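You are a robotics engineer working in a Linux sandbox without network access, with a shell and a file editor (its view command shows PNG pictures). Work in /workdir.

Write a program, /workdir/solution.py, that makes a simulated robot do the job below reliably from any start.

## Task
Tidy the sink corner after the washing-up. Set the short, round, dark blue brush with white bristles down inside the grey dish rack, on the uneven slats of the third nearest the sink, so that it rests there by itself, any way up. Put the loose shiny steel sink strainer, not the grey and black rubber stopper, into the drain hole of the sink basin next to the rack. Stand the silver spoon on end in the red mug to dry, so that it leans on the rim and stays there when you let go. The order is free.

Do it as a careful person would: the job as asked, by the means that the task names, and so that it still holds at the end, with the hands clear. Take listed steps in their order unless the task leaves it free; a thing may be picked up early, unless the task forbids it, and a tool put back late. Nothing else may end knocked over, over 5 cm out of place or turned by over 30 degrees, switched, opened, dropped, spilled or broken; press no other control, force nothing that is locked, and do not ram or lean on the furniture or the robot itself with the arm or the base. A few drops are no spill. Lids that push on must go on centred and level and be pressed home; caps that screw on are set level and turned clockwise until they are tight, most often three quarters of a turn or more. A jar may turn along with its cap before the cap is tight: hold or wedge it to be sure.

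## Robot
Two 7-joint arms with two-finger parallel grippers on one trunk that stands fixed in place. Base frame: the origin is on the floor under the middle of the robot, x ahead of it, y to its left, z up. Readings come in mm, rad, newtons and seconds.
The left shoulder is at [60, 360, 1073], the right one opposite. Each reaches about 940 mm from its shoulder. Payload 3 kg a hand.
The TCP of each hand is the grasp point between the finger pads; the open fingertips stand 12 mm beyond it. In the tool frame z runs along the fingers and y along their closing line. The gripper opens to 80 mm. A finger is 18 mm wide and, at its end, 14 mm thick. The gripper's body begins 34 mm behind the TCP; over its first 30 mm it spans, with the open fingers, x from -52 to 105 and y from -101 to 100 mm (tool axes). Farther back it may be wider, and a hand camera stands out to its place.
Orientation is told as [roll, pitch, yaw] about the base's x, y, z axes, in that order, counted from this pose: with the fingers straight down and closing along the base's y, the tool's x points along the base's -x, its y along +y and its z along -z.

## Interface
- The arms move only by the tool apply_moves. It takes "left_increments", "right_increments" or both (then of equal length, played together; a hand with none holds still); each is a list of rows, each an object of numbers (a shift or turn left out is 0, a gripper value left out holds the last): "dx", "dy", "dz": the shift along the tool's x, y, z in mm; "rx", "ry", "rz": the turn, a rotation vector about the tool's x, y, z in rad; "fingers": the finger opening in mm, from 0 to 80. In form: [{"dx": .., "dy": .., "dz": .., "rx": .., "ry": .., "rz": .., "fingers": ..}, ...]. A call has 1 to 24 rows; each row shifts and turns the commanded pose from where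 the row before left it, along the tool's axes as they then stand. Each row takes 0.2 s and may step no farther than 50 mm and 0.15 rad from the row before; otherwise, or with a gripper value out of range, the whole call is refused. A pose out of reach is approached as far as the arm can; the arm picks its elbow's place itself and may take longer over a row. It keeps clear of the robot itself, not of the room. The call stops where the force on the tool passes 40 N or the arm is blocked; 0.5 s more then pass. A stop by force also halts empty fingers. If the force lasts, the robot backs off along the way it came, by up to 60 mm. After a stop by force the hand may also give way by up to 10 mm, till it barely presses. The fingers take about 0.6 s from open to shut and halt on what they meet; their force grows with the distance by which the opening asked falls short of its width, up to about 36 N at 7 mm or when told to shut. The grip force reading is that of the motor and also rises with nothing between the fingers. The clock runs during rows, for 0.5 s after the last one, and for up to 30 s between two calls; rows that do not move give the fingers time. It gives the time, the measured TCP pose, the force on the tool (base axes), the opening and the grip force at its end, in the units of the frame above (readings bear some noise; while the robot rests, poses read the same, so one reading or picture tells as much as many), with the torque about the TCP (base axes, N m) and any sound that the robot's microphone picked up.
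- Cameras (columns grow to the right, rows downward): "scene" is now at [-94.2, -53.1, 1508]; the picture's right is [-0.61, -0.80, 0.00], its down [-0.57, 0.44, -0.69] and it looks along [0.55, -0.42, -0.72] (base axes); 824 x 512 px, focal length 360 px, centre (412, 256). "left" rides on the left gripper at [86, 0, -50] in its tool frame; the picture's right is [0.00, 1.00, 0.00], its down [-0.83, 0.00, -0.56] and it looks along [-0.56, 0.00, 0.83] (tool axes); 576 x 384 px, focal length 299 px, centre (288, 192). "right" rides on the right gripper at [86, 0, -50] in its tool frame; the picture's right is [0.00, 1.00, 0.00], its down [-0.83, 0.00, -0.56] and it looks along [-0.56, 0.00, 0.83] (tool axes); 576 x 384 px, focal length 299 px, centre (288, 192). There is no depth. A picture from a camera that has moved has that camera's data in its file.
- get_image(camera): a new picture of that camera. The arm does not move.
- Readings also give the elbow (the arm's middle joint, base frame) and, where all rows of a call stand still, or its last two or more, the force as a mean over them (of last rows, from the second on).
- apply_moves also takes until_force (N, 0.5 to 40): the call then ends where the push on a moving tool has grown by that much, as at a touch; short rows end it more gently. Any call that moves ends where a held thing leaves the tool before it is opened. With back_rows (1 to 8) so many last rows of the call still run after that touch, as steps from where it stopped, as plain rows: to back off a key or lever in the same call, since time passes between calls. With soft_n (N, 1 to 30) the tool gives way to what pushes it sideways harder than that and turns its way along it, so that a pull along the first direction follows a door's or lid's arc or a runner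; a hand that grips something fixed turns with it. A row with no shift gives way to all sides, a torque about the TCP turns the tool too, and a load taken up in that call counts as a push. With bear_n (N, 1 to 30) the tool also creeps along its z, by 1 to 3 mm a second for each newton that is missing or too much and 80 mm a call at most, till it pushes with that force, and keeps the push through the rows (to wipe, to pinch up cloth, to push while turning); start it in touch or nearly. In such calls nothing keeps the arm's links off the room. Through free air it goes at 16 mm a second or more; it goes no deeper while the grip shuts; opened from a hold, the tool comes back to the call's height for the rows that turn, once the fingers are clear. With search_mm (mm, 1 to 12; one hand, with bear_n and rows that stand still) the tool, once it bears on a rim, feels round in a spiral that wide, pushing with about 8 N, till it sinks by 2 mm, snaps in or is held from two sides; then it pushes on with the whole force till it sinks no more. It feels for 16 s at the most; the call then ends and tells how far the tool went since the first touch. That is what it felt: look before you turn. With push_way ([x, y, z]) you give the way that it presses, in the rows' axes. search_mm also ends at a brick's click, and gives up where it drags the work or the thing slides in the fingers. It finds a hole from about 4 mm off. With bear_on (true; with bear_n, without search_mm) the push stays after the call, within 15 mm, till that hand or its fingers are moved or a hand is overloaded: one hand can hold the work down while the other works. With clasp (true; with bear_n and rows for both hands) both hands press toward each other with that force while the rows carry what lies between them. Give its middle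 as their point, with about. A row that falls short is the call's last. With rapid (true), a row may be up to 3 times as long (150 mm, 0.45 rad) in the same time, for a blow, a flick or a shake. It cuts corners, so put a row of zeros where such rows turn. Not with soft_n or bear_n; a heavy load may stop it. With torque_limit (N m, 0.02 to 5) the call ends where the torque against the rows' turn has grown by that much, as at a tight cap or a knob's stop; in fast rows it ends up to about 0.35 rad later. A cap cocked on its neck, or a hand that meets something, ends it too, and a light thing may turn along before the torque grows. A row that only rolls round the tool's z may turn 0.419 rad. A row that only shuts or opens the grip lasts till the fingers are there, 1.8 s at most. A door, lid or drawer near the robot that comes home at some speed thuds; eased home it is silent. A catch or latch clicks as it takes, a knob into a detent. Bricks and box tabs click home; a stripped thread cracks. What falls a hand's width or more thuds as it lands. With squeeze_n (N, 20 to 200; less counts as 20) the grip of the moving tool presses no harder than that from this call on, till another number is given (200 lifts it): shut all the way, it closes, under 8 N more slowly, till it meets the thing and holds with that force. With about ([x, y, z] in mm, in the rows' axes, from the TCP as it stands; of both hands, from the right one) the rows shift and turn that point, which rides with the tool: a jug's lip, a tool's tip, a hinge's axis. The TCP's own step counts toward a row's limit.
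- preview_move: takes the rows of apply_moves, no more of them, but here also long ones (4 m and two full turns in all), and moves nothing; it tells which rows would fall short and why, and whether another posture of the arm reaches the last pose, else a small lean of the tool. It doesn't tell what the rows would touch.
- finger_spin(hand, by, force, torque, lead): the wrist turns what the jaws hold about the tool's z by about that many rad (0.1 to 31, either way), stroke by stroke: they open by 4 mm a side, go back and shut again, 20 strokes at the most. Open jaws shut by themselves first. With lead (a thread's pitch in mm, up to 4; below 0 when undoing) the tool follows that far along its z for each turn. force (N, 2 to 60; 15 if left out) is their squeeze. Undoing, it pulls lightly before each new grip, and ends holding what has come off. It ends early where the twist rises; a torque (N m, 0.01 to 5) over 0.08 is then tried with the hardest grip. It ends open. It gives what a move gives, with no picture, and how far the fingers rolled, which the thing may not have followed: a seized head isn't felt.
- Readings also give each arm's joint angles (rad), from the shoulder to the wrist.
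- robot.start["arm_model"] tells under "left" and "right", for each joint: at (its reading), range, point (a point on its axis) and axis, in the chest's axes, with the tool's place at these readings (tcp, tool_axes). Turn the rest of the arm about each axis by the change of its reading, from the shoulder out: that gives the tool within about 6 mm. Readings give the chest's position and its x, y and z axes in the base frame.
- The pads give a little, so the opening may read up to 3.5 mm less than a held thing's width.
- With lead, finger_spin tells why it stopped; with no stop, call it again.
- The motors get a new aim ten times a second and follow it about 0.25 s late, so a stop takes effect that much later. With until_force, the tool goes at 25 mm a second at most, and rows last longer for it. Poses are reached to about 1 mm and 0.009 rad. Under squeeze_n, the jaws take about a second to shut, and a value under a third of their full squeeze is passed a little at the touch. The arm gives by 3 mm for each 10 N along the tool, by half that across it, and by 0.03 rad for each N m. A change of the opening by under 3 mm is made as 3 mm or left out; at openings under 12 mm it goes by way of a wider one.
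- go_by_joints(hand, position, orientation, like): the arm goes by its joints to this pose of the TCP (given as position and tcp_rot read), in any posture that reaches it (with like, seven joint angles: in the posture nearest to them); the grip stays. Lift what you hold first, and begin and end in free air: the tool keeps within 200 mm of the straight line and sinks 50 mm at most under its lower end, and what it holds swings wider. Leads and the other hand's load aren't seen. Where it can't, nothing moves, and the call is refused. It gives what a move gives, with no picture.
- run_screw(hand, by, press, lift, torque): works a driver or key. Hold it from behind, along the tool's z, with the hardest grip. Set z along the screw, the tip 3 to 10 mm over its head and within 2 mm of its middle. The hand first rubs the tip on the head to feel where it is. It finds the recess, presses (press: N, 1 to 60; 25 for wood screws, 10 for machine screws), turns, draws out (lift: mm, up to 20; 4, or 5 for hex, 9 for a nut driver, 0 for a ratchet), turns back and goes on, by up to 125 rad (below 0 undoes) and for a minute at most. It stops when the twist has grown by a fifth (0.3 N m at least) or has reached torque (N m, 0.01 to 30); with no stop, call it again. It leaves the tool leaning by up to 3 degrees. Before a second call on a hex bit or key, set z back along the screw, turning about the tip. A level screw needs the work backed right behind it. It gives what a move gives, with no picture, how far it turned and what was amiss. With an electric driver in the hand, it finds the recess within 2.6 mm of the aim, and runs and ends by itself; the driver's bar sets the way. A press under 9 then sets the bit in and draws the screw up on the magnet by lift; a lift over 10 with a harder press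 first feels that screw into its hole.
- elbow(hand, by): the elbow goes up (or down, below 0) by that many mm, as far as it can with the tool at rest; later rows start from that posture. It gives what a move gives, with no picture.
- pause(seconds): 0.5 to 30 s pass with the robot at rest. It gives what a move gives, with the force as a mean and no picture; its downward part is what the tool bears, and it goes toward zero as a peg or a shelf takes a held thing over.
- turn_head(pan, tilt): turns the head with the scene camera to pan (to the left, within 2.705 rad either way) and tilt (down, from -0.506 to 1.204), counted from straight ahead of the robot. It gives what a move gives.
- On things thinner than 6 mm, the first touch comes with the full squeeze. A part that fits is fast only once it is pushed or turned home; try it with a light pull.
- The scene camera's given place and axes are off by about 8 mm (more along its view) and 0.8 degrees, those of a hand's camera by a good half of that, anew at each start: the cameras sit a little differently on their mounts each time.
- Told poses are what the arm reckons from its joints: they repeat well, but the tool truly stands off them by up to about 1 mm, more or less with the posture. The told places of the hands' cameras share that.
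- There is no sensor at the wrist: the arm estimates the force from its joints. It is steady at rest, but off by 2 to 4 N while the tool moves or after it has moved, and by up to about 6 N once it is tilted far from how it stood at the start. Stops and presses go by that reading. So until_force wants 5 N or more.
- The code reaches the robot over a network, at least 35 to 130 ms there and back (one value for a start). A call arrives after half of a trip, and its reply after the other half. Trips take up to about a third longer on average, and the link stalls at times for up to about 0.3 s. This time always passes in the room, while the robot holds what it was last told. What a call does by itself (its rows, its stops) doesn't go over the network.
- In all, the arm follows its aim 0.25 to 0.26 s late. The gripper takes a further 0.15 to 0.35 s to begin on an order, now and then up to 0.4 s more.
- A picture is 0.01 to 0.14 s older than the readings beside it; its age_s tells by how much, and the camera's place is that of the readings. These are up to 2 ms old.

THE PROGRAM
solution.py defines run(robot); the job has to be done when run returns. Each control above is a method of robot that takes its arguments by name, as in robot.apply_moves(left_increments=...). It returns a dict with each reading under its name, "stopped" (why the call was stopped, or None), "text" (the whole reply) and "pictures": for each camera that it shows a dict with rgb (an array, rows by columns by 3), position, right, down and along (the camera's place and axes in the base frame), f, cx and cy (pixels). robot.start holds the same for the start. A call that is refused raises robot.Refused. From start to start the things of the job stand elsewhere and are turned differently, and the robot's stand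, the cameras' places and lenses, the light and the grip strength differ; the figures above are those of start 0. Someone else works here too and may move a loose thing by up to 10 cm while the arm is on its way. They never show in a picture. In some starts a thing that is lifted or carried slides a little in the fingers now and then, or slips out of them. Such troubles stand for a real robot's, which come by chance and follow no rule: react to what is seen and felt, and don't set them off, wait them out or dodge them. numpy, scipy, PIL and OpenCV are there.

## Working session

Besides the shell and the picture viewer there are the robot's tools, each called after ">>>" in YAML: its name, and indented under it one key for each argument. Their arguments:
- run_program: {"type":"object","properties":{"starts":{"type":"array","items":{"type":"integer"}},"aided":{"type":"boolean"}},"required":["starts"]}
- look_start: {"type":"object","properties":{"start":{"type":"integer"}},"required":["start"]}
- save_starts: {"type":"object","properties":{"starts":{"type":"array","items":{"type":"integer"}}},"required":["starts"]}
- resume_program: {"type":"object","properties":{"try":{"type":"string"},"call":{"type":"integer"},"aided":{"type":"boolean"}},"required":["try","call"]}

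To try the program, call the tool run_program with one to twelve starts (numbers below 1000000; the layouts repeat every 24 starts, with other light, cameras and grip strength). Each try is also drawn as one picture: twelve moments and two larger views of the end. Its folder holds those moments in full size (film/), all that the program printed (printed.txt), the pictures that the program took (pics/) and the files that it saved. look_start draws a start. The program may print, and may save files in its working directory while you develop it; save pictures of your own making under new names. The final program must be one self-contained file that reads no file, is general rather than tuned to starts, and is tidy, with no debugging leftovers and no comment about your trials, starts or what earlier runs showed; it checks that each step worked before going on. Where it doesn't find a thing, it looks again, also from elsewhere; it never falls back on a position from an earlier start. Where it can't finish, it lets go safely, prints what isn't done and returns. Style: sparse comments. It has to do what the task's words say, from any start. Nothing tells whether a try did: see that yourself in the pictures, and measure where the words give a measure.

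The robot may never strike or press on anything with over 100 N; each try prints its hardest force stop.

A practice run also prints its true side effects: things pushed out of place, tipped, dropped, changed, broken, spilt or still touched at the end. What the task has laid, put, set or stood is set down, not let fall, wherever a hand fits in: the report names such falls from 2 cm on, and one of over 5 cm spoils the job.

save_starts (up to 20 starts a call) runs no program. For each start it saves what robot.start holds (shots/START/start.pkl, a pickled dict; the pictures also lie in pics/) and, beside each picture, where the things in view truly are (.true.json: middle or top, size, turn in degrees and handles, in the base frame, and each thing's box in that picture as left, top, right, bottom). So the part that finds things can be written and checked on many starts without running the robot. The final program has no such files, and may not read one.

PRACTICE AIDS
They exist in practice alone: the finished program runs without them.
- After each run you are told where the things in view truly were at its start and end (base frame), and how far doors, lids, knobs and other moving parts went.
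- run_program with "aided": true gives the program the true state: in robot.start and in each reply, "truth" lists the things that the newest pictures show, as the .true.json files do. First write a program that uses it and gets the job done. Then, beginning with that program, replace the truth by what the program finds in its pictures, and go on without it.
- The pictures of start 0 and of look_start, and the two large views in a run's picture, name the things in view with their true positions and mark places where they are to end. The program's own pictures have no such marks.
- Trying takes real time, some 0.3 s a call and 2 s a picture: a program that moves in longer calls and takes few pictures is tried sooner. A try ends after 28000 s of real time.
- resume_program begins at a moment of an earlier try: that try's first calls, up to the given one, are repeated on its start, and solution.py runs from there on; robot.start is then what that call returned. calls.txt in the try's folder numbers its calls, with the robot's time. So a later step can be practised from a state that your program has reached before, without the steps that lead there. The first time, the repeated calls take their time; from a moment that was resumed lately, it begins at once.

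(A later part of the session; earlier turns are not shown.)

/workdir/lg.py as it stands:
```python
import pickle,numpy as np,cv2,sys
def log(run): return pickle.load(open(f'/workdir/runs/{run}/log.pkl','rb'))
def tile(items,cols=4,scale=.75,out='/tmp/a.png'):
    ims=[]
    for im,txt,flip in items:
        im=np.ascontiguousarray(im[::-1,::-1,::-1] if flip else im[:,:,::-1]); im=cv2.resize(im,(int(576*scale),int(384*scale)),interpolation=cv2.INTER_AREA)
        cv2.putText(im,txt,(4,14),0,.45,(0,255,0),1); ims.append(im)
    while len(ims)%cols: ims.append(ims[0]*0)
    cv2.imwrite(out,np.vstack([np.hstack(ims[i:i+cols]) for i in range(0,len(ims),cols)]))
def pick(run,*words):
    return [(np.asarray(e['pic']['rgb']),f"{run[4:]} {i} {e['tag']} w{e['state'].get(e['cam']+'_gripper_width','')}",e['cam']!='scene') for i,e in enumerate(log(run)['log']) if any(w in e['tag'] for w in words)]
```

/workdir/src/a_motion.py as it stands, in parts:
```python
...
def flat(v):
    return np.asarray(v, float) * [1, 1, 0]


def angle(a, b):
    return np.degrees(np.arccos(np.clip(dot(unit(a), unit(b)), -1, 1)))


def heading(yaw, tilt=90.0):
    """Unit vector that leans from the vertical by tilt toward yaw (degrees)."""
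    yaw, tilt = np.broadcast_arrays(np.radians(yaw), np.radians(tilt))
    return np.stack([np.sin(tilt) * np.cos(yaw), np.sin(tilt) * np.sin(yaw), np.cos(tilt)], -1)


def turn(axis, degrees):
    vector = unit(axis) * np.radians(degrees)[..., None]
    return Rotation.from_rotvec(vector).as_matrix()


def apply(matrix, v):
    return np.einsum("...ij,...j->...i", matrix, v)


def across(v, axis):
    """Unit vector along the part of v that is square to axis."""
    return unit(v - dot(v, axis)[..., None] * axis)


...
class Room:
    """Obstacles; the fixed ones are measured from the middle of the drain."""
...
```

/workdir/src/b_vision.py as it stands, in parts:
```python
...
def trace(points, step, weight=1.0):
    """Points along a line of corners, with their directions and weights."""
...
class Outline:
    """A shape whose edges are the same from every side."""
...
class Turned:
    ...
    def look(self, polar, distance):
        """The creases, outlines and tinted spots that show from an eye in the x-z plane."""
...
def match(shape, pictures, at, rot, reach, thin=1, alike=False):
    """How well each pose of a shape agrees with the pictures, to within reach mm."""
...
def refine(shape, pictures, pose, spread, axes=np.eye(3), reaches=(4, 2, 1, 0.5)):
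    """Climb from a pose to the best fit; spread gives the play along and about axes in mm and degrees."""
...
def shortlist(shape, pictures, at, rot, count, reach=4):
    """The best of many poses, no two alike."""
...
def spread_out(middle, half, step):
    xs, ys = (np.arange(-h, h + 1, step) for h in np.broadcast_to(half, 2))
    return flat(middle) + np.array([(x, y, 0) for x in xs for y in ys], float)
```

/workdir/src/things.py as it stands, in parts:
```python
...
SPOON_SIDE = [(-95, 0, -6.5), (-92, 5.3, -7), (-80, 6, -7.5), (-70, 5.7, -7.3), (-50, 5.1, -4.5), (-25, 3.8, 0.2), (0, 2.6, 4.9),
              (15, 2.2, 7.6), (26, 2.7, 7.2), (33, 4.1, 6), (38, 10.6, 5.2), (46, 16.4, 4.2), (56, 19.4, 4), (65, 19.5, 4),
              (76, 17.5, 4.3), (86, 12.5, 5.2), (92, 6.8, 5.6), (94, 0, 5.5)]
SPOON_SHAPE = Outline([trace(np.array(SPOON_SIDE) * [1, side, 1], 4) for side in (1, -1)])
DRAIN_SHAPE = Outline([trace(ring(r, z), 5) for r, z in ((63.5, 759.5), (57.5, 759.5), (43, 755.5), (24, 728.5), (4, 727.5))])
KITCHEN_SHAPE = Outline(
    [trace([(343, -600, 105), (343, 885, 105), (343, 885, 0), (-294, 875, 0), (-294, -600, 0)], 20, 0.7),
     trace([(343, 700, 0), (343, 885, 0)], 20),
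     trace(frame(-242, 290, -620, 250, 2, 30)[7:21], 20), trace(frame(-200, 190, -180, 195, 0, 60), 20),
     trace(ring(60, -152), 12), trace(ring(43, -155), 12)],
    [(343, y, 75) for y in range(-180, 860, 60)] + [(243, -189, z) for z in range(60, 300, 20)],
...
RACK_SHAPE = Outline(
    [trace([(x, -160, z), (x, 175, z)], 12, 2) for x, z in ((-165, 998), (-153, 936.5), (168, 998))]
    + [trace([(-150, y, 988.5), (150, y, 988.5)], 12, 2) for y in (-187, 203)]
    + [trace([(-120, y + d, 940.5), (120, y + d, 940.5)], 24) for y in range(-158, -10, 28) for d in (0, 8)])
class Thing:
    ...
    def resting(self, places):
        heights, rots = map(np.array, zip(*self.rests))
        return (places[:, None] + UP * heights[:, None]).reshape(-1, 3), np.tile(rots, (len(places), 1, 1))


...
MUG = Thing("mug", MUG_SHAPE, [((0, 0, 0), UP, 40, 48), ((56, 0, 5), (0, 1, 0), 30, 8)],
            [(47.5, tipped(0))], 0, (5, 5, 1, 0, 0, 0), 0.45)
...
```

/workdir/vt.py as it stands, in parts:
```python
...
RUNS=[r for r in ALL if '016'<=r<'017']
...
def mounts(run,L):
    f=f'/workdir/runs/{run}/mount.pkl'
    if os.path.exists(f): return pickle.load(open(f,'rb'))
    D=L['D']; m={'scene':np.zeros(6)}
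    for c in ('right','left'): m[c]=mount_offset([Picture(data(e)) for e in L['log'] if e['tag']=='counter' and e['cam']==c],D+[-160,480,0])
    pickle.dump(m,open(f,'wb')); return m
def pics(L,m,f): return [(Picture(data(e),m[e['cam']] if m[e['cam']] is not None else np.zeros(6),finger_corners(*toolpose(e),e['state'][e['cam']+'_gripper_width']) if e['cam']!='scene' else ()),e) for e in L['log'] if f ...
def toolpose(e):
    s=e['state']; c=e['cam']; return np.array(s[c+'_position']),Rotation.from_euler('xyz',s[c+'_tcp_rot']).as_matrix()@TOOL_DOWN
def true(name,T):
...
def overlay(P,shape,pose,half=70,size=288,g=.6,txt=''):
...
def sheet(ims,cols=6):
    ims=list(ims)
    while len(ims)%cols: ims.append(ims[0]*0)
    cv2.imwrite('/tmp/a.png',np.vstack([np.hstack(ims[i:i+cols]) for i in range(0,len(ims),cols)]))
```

View /tmp/a.png

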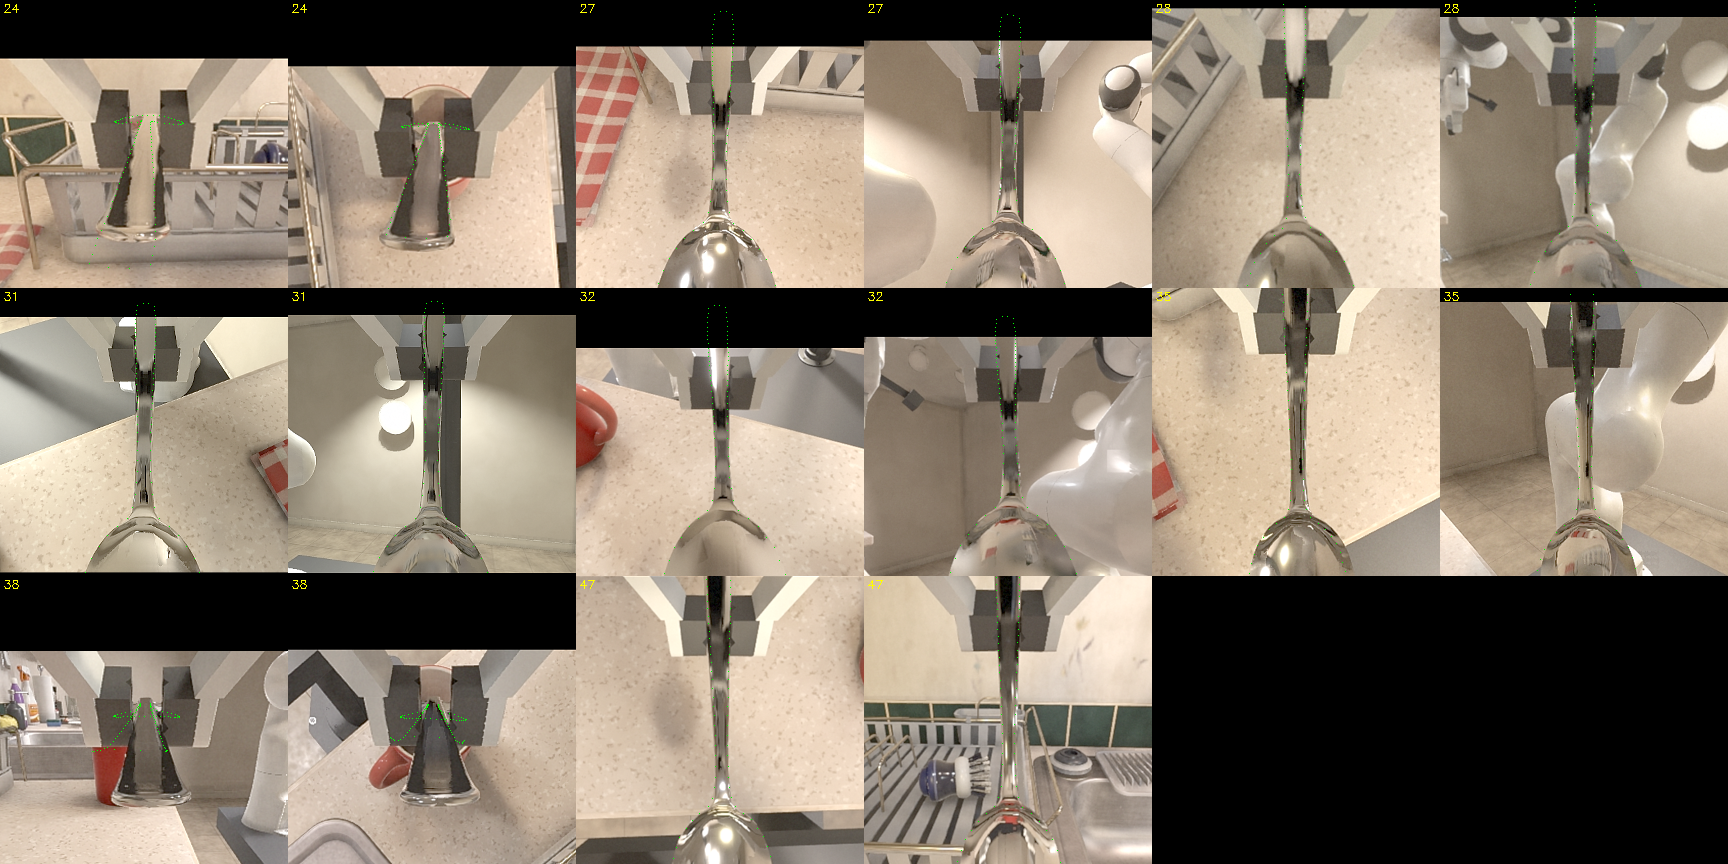

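```bash
cd /workdir && cat > t14.py <<'E'
exec(open('/workdir/vt.py').read())
ims=[]; th=SPOON
for run in RUNS:
    L=log(run); m=mounts(run,L); D=L['D']
    i=[k for k,e in enumerate(L['log']) if e['tag']=='over mug'][-1]; es,eh=L['log'][i:i+2]; eg=[e for e in L['log'][:i] if e['tag']=='grip spoon'][-1]
    S=pics(L,m,lambda e:e is es)[0][0]; H=pics(L,m,lambda e:e is eh)[0][0]
    M=true('mug',es['known']); f=max([refine(MUG.shape,[S],q,MUG.play,reaches=(5,3,1.5)) for q in shortlist(MUG.shape,[S],*MUG.resting(spread_out(M.at,60,6)+UP*910),2,4)],key=lambda f:f.score)
    S.eye=S.eye+M.at-f.at
    p,R=toolpose(eg); T=true('spoon',eg['known']); h=Pose(R.T@(T.at-p),R.T@T.rot); p,R=toolpose(eh); T=true('spoon',eh['known'])
    x=np.array(list(itertools.product(np.arange(-9,10,1.5),np.arange(-9,10,1.5),np.arange(-30,31,1.5))))
    sw=turn([0,1,0],x[:,2]); at=p+(apply(sw,h.at)+np.c_[x[:,0],0*x[:,0],x[:,1]])@R.T; rot=R@sw@h.rot
    s1=match(th.shape,[H],at,rot,1.2); s2=match(th.shape,[S],at,rot,3); pen=.03*((x/[6,6,20])**2).sum(1)
    print(run[9:],'view vs y',angle(S.eye-p,R[:,1]).round(),end=' ')
    for s in (s1,s2,s1+s2):
        k=(s-pen).argmax(); print(x[k],np.int32((rot[k].T@(at[k]-T.at)).round()),round(s[k],2),end=' | ')
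    print()
    ims.append(overlay(S,th.shape,Pose(at[k],rot[k]),200,400,txt=run[9:]))
sheet(ims,4)
E
python t14.py
```

```text
24 view vs y 144.0 [-4.5  1.5  0. ] [5 1 1] 0.44 | [ 4.5  3.  12. ] [ -2   1 -13] 0.19 | [-4.5  1.5  0. ] [5 1 1] 0.56 | 
27 view vs y 92.0 [-1.5  3.   1.5] [-1  0 -2] 0.43 | [-1.5 -6.  12. ] [ 0  0 12] 0.19 | [-1.5  3.   1.5] [-1  0 -2] 0.54 | 
28 view vs y 126.0 [-1.5  3.  -1.5] [-1 -1 -4] 0.36 | [-1.5  1.5  0. ] [-1 -1 -2] 0.27 | [-1.5  1.5  0. ] [-1 -1 -2] 0.62 | 
31 view vs y 95.0 [0.  6.  1.5] [ 1 -1 -4] 0.64 | [1.5 0.  0. ] [ 0 -1  1] 0.13 | [0.  6.  4.5] [ 1 -1 -2] 0.77 | 
32 view vs y 140.0 [0.  1.5 1.5] [ 1  0 -2] 0.55 | [ -3.    6.  -13.5] [ -1  -1 -14] 0.26 | [ 0.  -1.5 -1.5] [0 0 0] 0.68 | 
35 view vs y 137.0 [-1.5  4.5  1.5] [1 1 1] 0.56 | [-1.5  3.  -4.5] [-1  1 -2] 0.24 | [ 0.   4.5 -4.5] [ 1  1 -2] 0.77 | 
38 view vs y 64.0 [-3.  0.  6.] [ 0 -1 -2] 0.43 | [-4.5  1.5  3. ] [ 3 -1 -1] 0.22 | [-6.   1.5  6. ] [ 4 -1 -1] 0.62 | 
47 view vs y 92.0 [-1.5  7.5  9. ] [4 0 0] 0.4 | [1.5 0.  3. ] [2 0 5] 0.0 | [-1.5  7.5  9. ] [4 0 0] 0.4 | 
```

View /tmp/a.png

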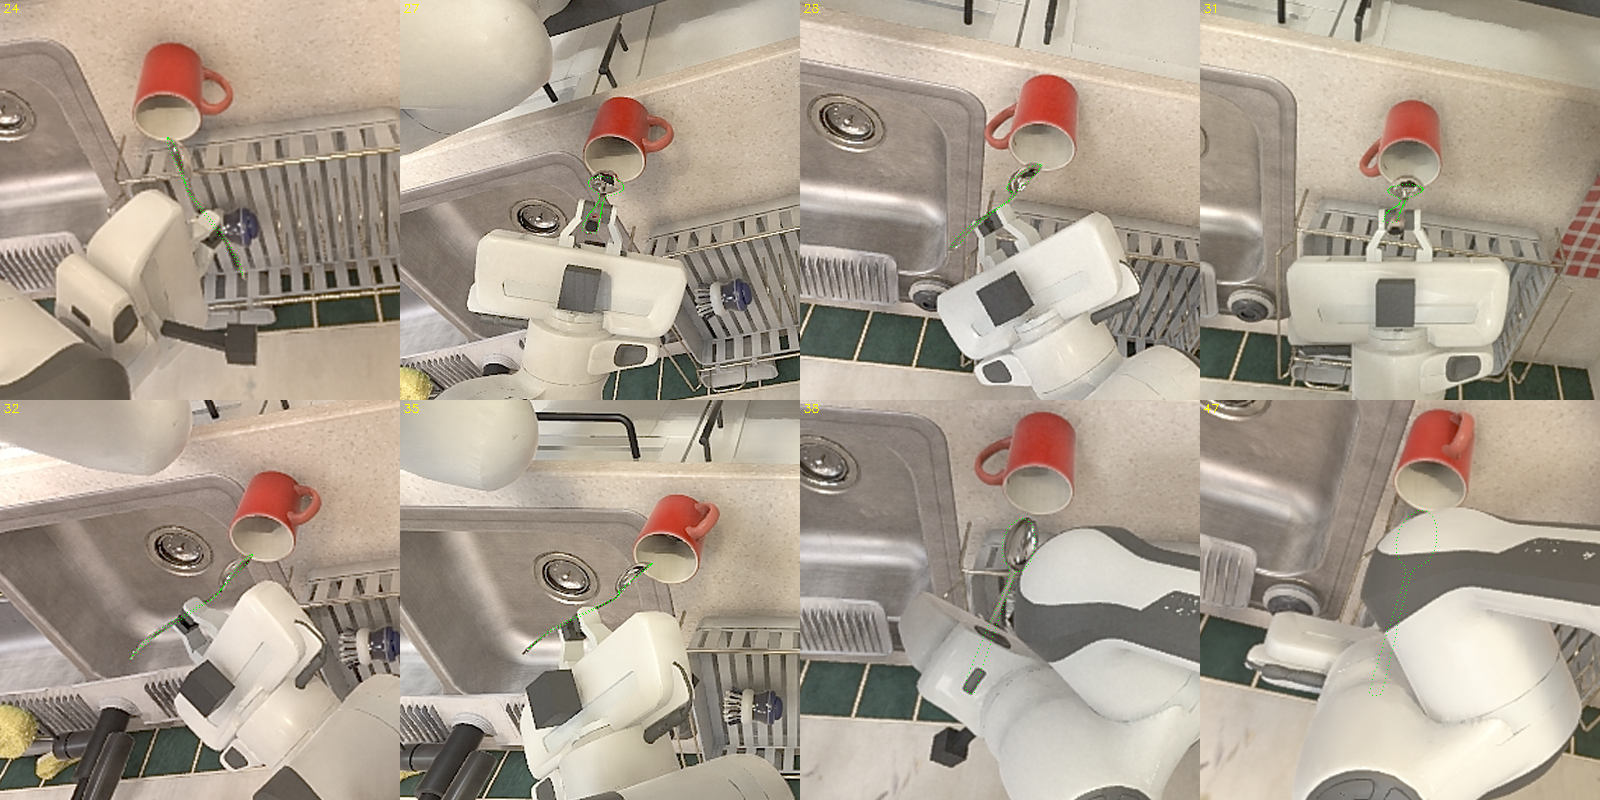

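```bash
cd /workdir && cat >> src/things.py <<'E'
HANDLE_SHAPE = Outline([trace([(42, y, 33), (60, y, 36), (73, y, 22)], 5) for y in (-7, 7)],
                       [(48, 0, 31), (60, 0, 31), (70, 0, 20), (70, 0, 5), (62, 0, -10), (48, 0, -22)], [RED] * 6)
E
cat > t15.py <<'E'
exec(open('/workdir/vt.py').read())
ims=[]
def best(shape,P,at,rot,play,n,reach,reaches): 
    fs=sorted([refine(shape,P,q,np.array(play),reaches=reaches) for q in shortlist(shape,P,at,rot,n,reach)],key=lambda f:-f.score); return fs
def eye(at): return at,np.tile(np.eye(3),(len(at),1,1))
for run in RUNS:
    L=log(run); m=mounts(run,L); D=L['D']; room=Room(D); print(run[9:],end=' ')
    fs=best(KITCHEN_SHAPE,[p for p,e in pics(L,m,lambda e:e['tag']=='first')],*eye(spread_out([600,-350,0],(300,600),10)+UP*910),[20,20,15,1,1,1],4,12,(12,6,3)); print('K',(fs[0].at-D).round(),round(fs[0].score,2),[round(float(f.score),2) for f in fs if np.linalg.norm(f.at-fs[0].at)>40][:1],end=' ')
    fs=best(RACK_SHAPE,[p for p,e in pics(L,m,lambda e:e['tag']=='rack')],*eye(spread_out(room.rack,100,4)),[3,3,1,0,0,2],4,2.5,(3,1.5,.8)); print('R',(fs[0].at-room.rack).round(),round(fs[0].score,2),[round(float(f.score),2) for f in fs if np.linalg.norm(f.at-fs[0].at)>8][:1],end=' ')
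    for tag in ('drain','back'):
        at=spread_out(D,45,3)+UP*745; sh=Outline([(a-UP*745,b,c) for a,b,c in [DRAIN_SHAPE.look[:3]]])
        fs=best(sh,[p for p,e in pics(L,m,lambda e:e['tag']==tag)],*eye(at),[2,2,1,0,0,0],3,2,(2,1,.5)); print('D',(fs[0].at-D)[:2],round(fs[0].score,2),end=' ')
    PE=pics(L,m,lambda e:e['tag']=='find mug')[-2:]; P=[p for p,e in PE]; M=true('mug',PE[0][1]['known']); f=refine(MUG.shape,P,M,MUG.play)
    ya=np.arange(0,360,6.); s=match(HANDLE_SHAPE,P,np.tile(f.at,(60,1)),turn(UP,ya),3); print('M',round(f.score,2),angle(heading(ya[s.argmax()]),M.rot[:,0]).round(),s.max().round(2),end=' ')
    PE=pics(L,m,lambda e:e['tag']=='done spoon')[-2:]; P2=[p for p,e in PE]; T=true('spoon',PE[0][1]['known'])
    yaw,spin,lean,off=np.array(list(itertools.product(range(0,360,6),range(0,360,90),(30,34,38),(22,26,30,34)))).T
    up=heading(yaw,lean); face=apply(turn(up,spin),across(-heading(yaw),up)); rot=np.stack([-up,np.cross(up,face),face],-1); at=flat(f.at)+heading(yaw)*off[:,None]+UP*993
    for sh in (SPOON_SHAPE,Outline([trace(np.array(SPOON_SIDE[:8])*[1,s,1],4) for s in (1,-1)])):
        g=best(sh,P2,at,rot,[3,3,3,5,5,5],4,2.5,(2.5,1.2,.7))[0]; g0=best(sh,P,at,rot,[3,3,3,5,5,5],4,2.5,(2.5,1.2,.7))[0]
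        print('S',np.linalg.norm(g.at-T.at).round(),round(g.score,2),'/',round(g0.score,2),end=' ')
    print(); ims+=[overlay(p,sh,g,110) for p in P2]
sheet(ims[:12],6)
E
python t15.py; cp /tmp/a.png /tmp/b.png; python t12.py 'basket strainer' 0.02 | sed 's/ s-\?[0-9]*|/|/g'
```

```text
24 K [ -8.   8. 915.] 0.68 [0.48] R [ 3. -3.  1.] 0.47 [0.42] D [ 1.3 -1. ] 0.52 D [ 0.7 -3.5] 0.39 M 0.5 2.0 0.78 S 3.0 0.35 / 0.16 S 3.0 0.39 / 0.24 
27 K [ 11.  -0. 903.] 0.65 [0.42] R [-34.  28.  -1.] 0.52 [0.51] D [0.1 0.2] 0.51 D [1. 1.] 0.46 M 0.55 0.0 0.76 S 2.0 0.38 / 0.15 S 5.0 0.49 / 0.27 
28 K [ -9.   6. 928.] 0.66 [0.56] R [ 0. -1. -2.] 0.51 [0.43] D [ 0.6 -0.6] 0.51 D [ 0.9 -0.3] 0.42 M 0.49 2.0 0.99 S 4.0 0.31 / 0.16 S 5.0 0.39 / 0.28 
31 K [ -9. -10. 924.] 0.66 [0.5] R [1. 0. 2.] 0.54 [0.47] D [-0.9  0.4] 0.49 D [-1.4  0.2] 0.41 M 0.55 1.0 1.15 S 2.0 0.36 / 0.15 S 12.0 0.46 / 0.21 
32 K [-19.   2. 907.] 0.65 [0.5] R [ 1. -1. -2.] 0.48 [0.44] D [-0.2  0.1] 0.49 D [0.3 0.1] 0.41 M 0.46 0.0 1.32 S 1.0 0.37 / 0.22 S 9.0 0.45 / 0.27 
35 K [ -5.   7. 927.] 0.66 [0.51] R [-33.   1.   0.] 0.44 [0.41] D [0.6 0.8] 0.42 D [0.4 1.4] 0.44 M 0.51 0.0 1.38 S 3.0 0.34 / 0.14 S 4.0 0.41 / 0.25 
38 K [ -0.  -0. 897.] 0.68 [0.55] R [-27.  -1.   2.] 0.49 [0.37] D [0.3 0. ] 0.52 D [-0.3  0.2] 0.44 M 0.46 3.0 0.62 S 2.0 0.35 / 0.16 S 2.0 0.37 / 0.21 
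47 K [ -9. -13. 914.] 0.64 [0.59] R [-38.   1.   1.] 0.5 [0.41] D [-0.4  1.3] 0.5 D [-0.8  0.7] 0.45 M 0.54 0.0 1.13 S 2.0 0.34 / 0.17 S 2.0 0.37 / 0.21 
24 T gr [-3, 1, 2] 6d 0.38| li [0, -1, 1] 6d 0.44| ov [3, -1, 1] 6d 0.50| lo [1, -1, 1] 7d 0.51|
  T gr [0, -1, 1] 2d 0.37| li [0, -2, 0] 2d 0.39| ov [1, -2, 0] 2d 0.40| lo [2, -1, 0] 2d 0.40|
  B gr [-1, 0, 1] 0d 0.20| li [-1, 2, -4] 4d 0.28| ov [0, 1, 0] 3d 0.40| lo [0, 0, 0] 1d 0.41|
27 T gr [2, 1, 1] 5d 0.37| li [1, 0, 2] 4d 0.46| ov [1, -1, 1] 2d 0.59| lo [0, 0, 0] 3d 0.58|
  B gr [-2, -11, -4] 18d 0.23| li [0, -1, 0] 1d 0.39| ov [0, 0, 0] 2d 0.46| lo [0, -1, -1] 1d 0.37|
28 B gr [0, 0, 1] 1d 0.30| li [0, -1, -1] 4d 0.34| ov [3, 1, -2] 4d 0.35| lo [2, 1, -2] 3d 0.29|
  T gr [1, 0, 1] 1d 0.42| li [1, 0, 1] 2d 0.44| ov [1, -1, 1] 1d 0.44| lo [1, 0, 1] 3d 0.39|
31 T gr [-2, 1, 1] 6d 0.46| li [-1, 0, 1] 3d 0.49| ov [0, 0, 1] 4d 0.58| lo [0, 0, 1] 3d 0.56|
  T gr [1, 0, 0] 4d 0.35| li [0, 0, 0] 2d 0.41| ov [0, -1, 0] 2d 0.36| lo [1, -1, 0] 4d 0.35|
32 T gr [-1, 1, 0] 5d 0.41| li [0, 1, 0] 6d 0.41| ov [1, 0, 1] 0d 0.48| lo [0, 0, 1] 2d 0.48|
  T gr [0, 1, 1] 2d 0.37| li [0, 1, 0] 1d 0.41| ov [0, 0, 0] 2d 0.44| lo [-1, -1, -1] 2d 0.32|
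35 T gr [2, 1, 1] 4d 0.40| li [2, 0, 1] 6d 0.42| ov [1, 1, 1] 7d 0.48| lo [1, 0, 1] 5d 0.49|
  B gr [-4, 4, -2] 5d 0.25| li [-2, 1, -1] 1d 0.38| ov [-2, 2, -2] 4d 0.37| lo [-2, 1, -1] 1d 0.38|
38 T gr [-1, 0, 1] 5d 0.53| li [0, 1, 1] 2d 0.49| ov [-1, -1, 1] 1d 0.64| lo [-1, -1, 1] 1d 0.63|
  T gr [2, -4, -1] 4d 0.27| li [1, 0, 1] 0d 0.42| ov [1, -1, 1] 3d 0.45| lo [1, -1, 1] 3d 0.43|
47 T gr [1, 1, 1] 5d 0.43| li [1, 0, 1] 3d 0.44| ov [1, 0, 1] 4d 0.58| lo [1, 0, 0] 3d 0.59|
  B gr [-7, -1, -3] 6d 0.22| li [-1, 1, 0] 1d 0.38| ov [-2, 0, -1] 3d 0.44| lo [-2, 0, 0] 0d 0.44|
```

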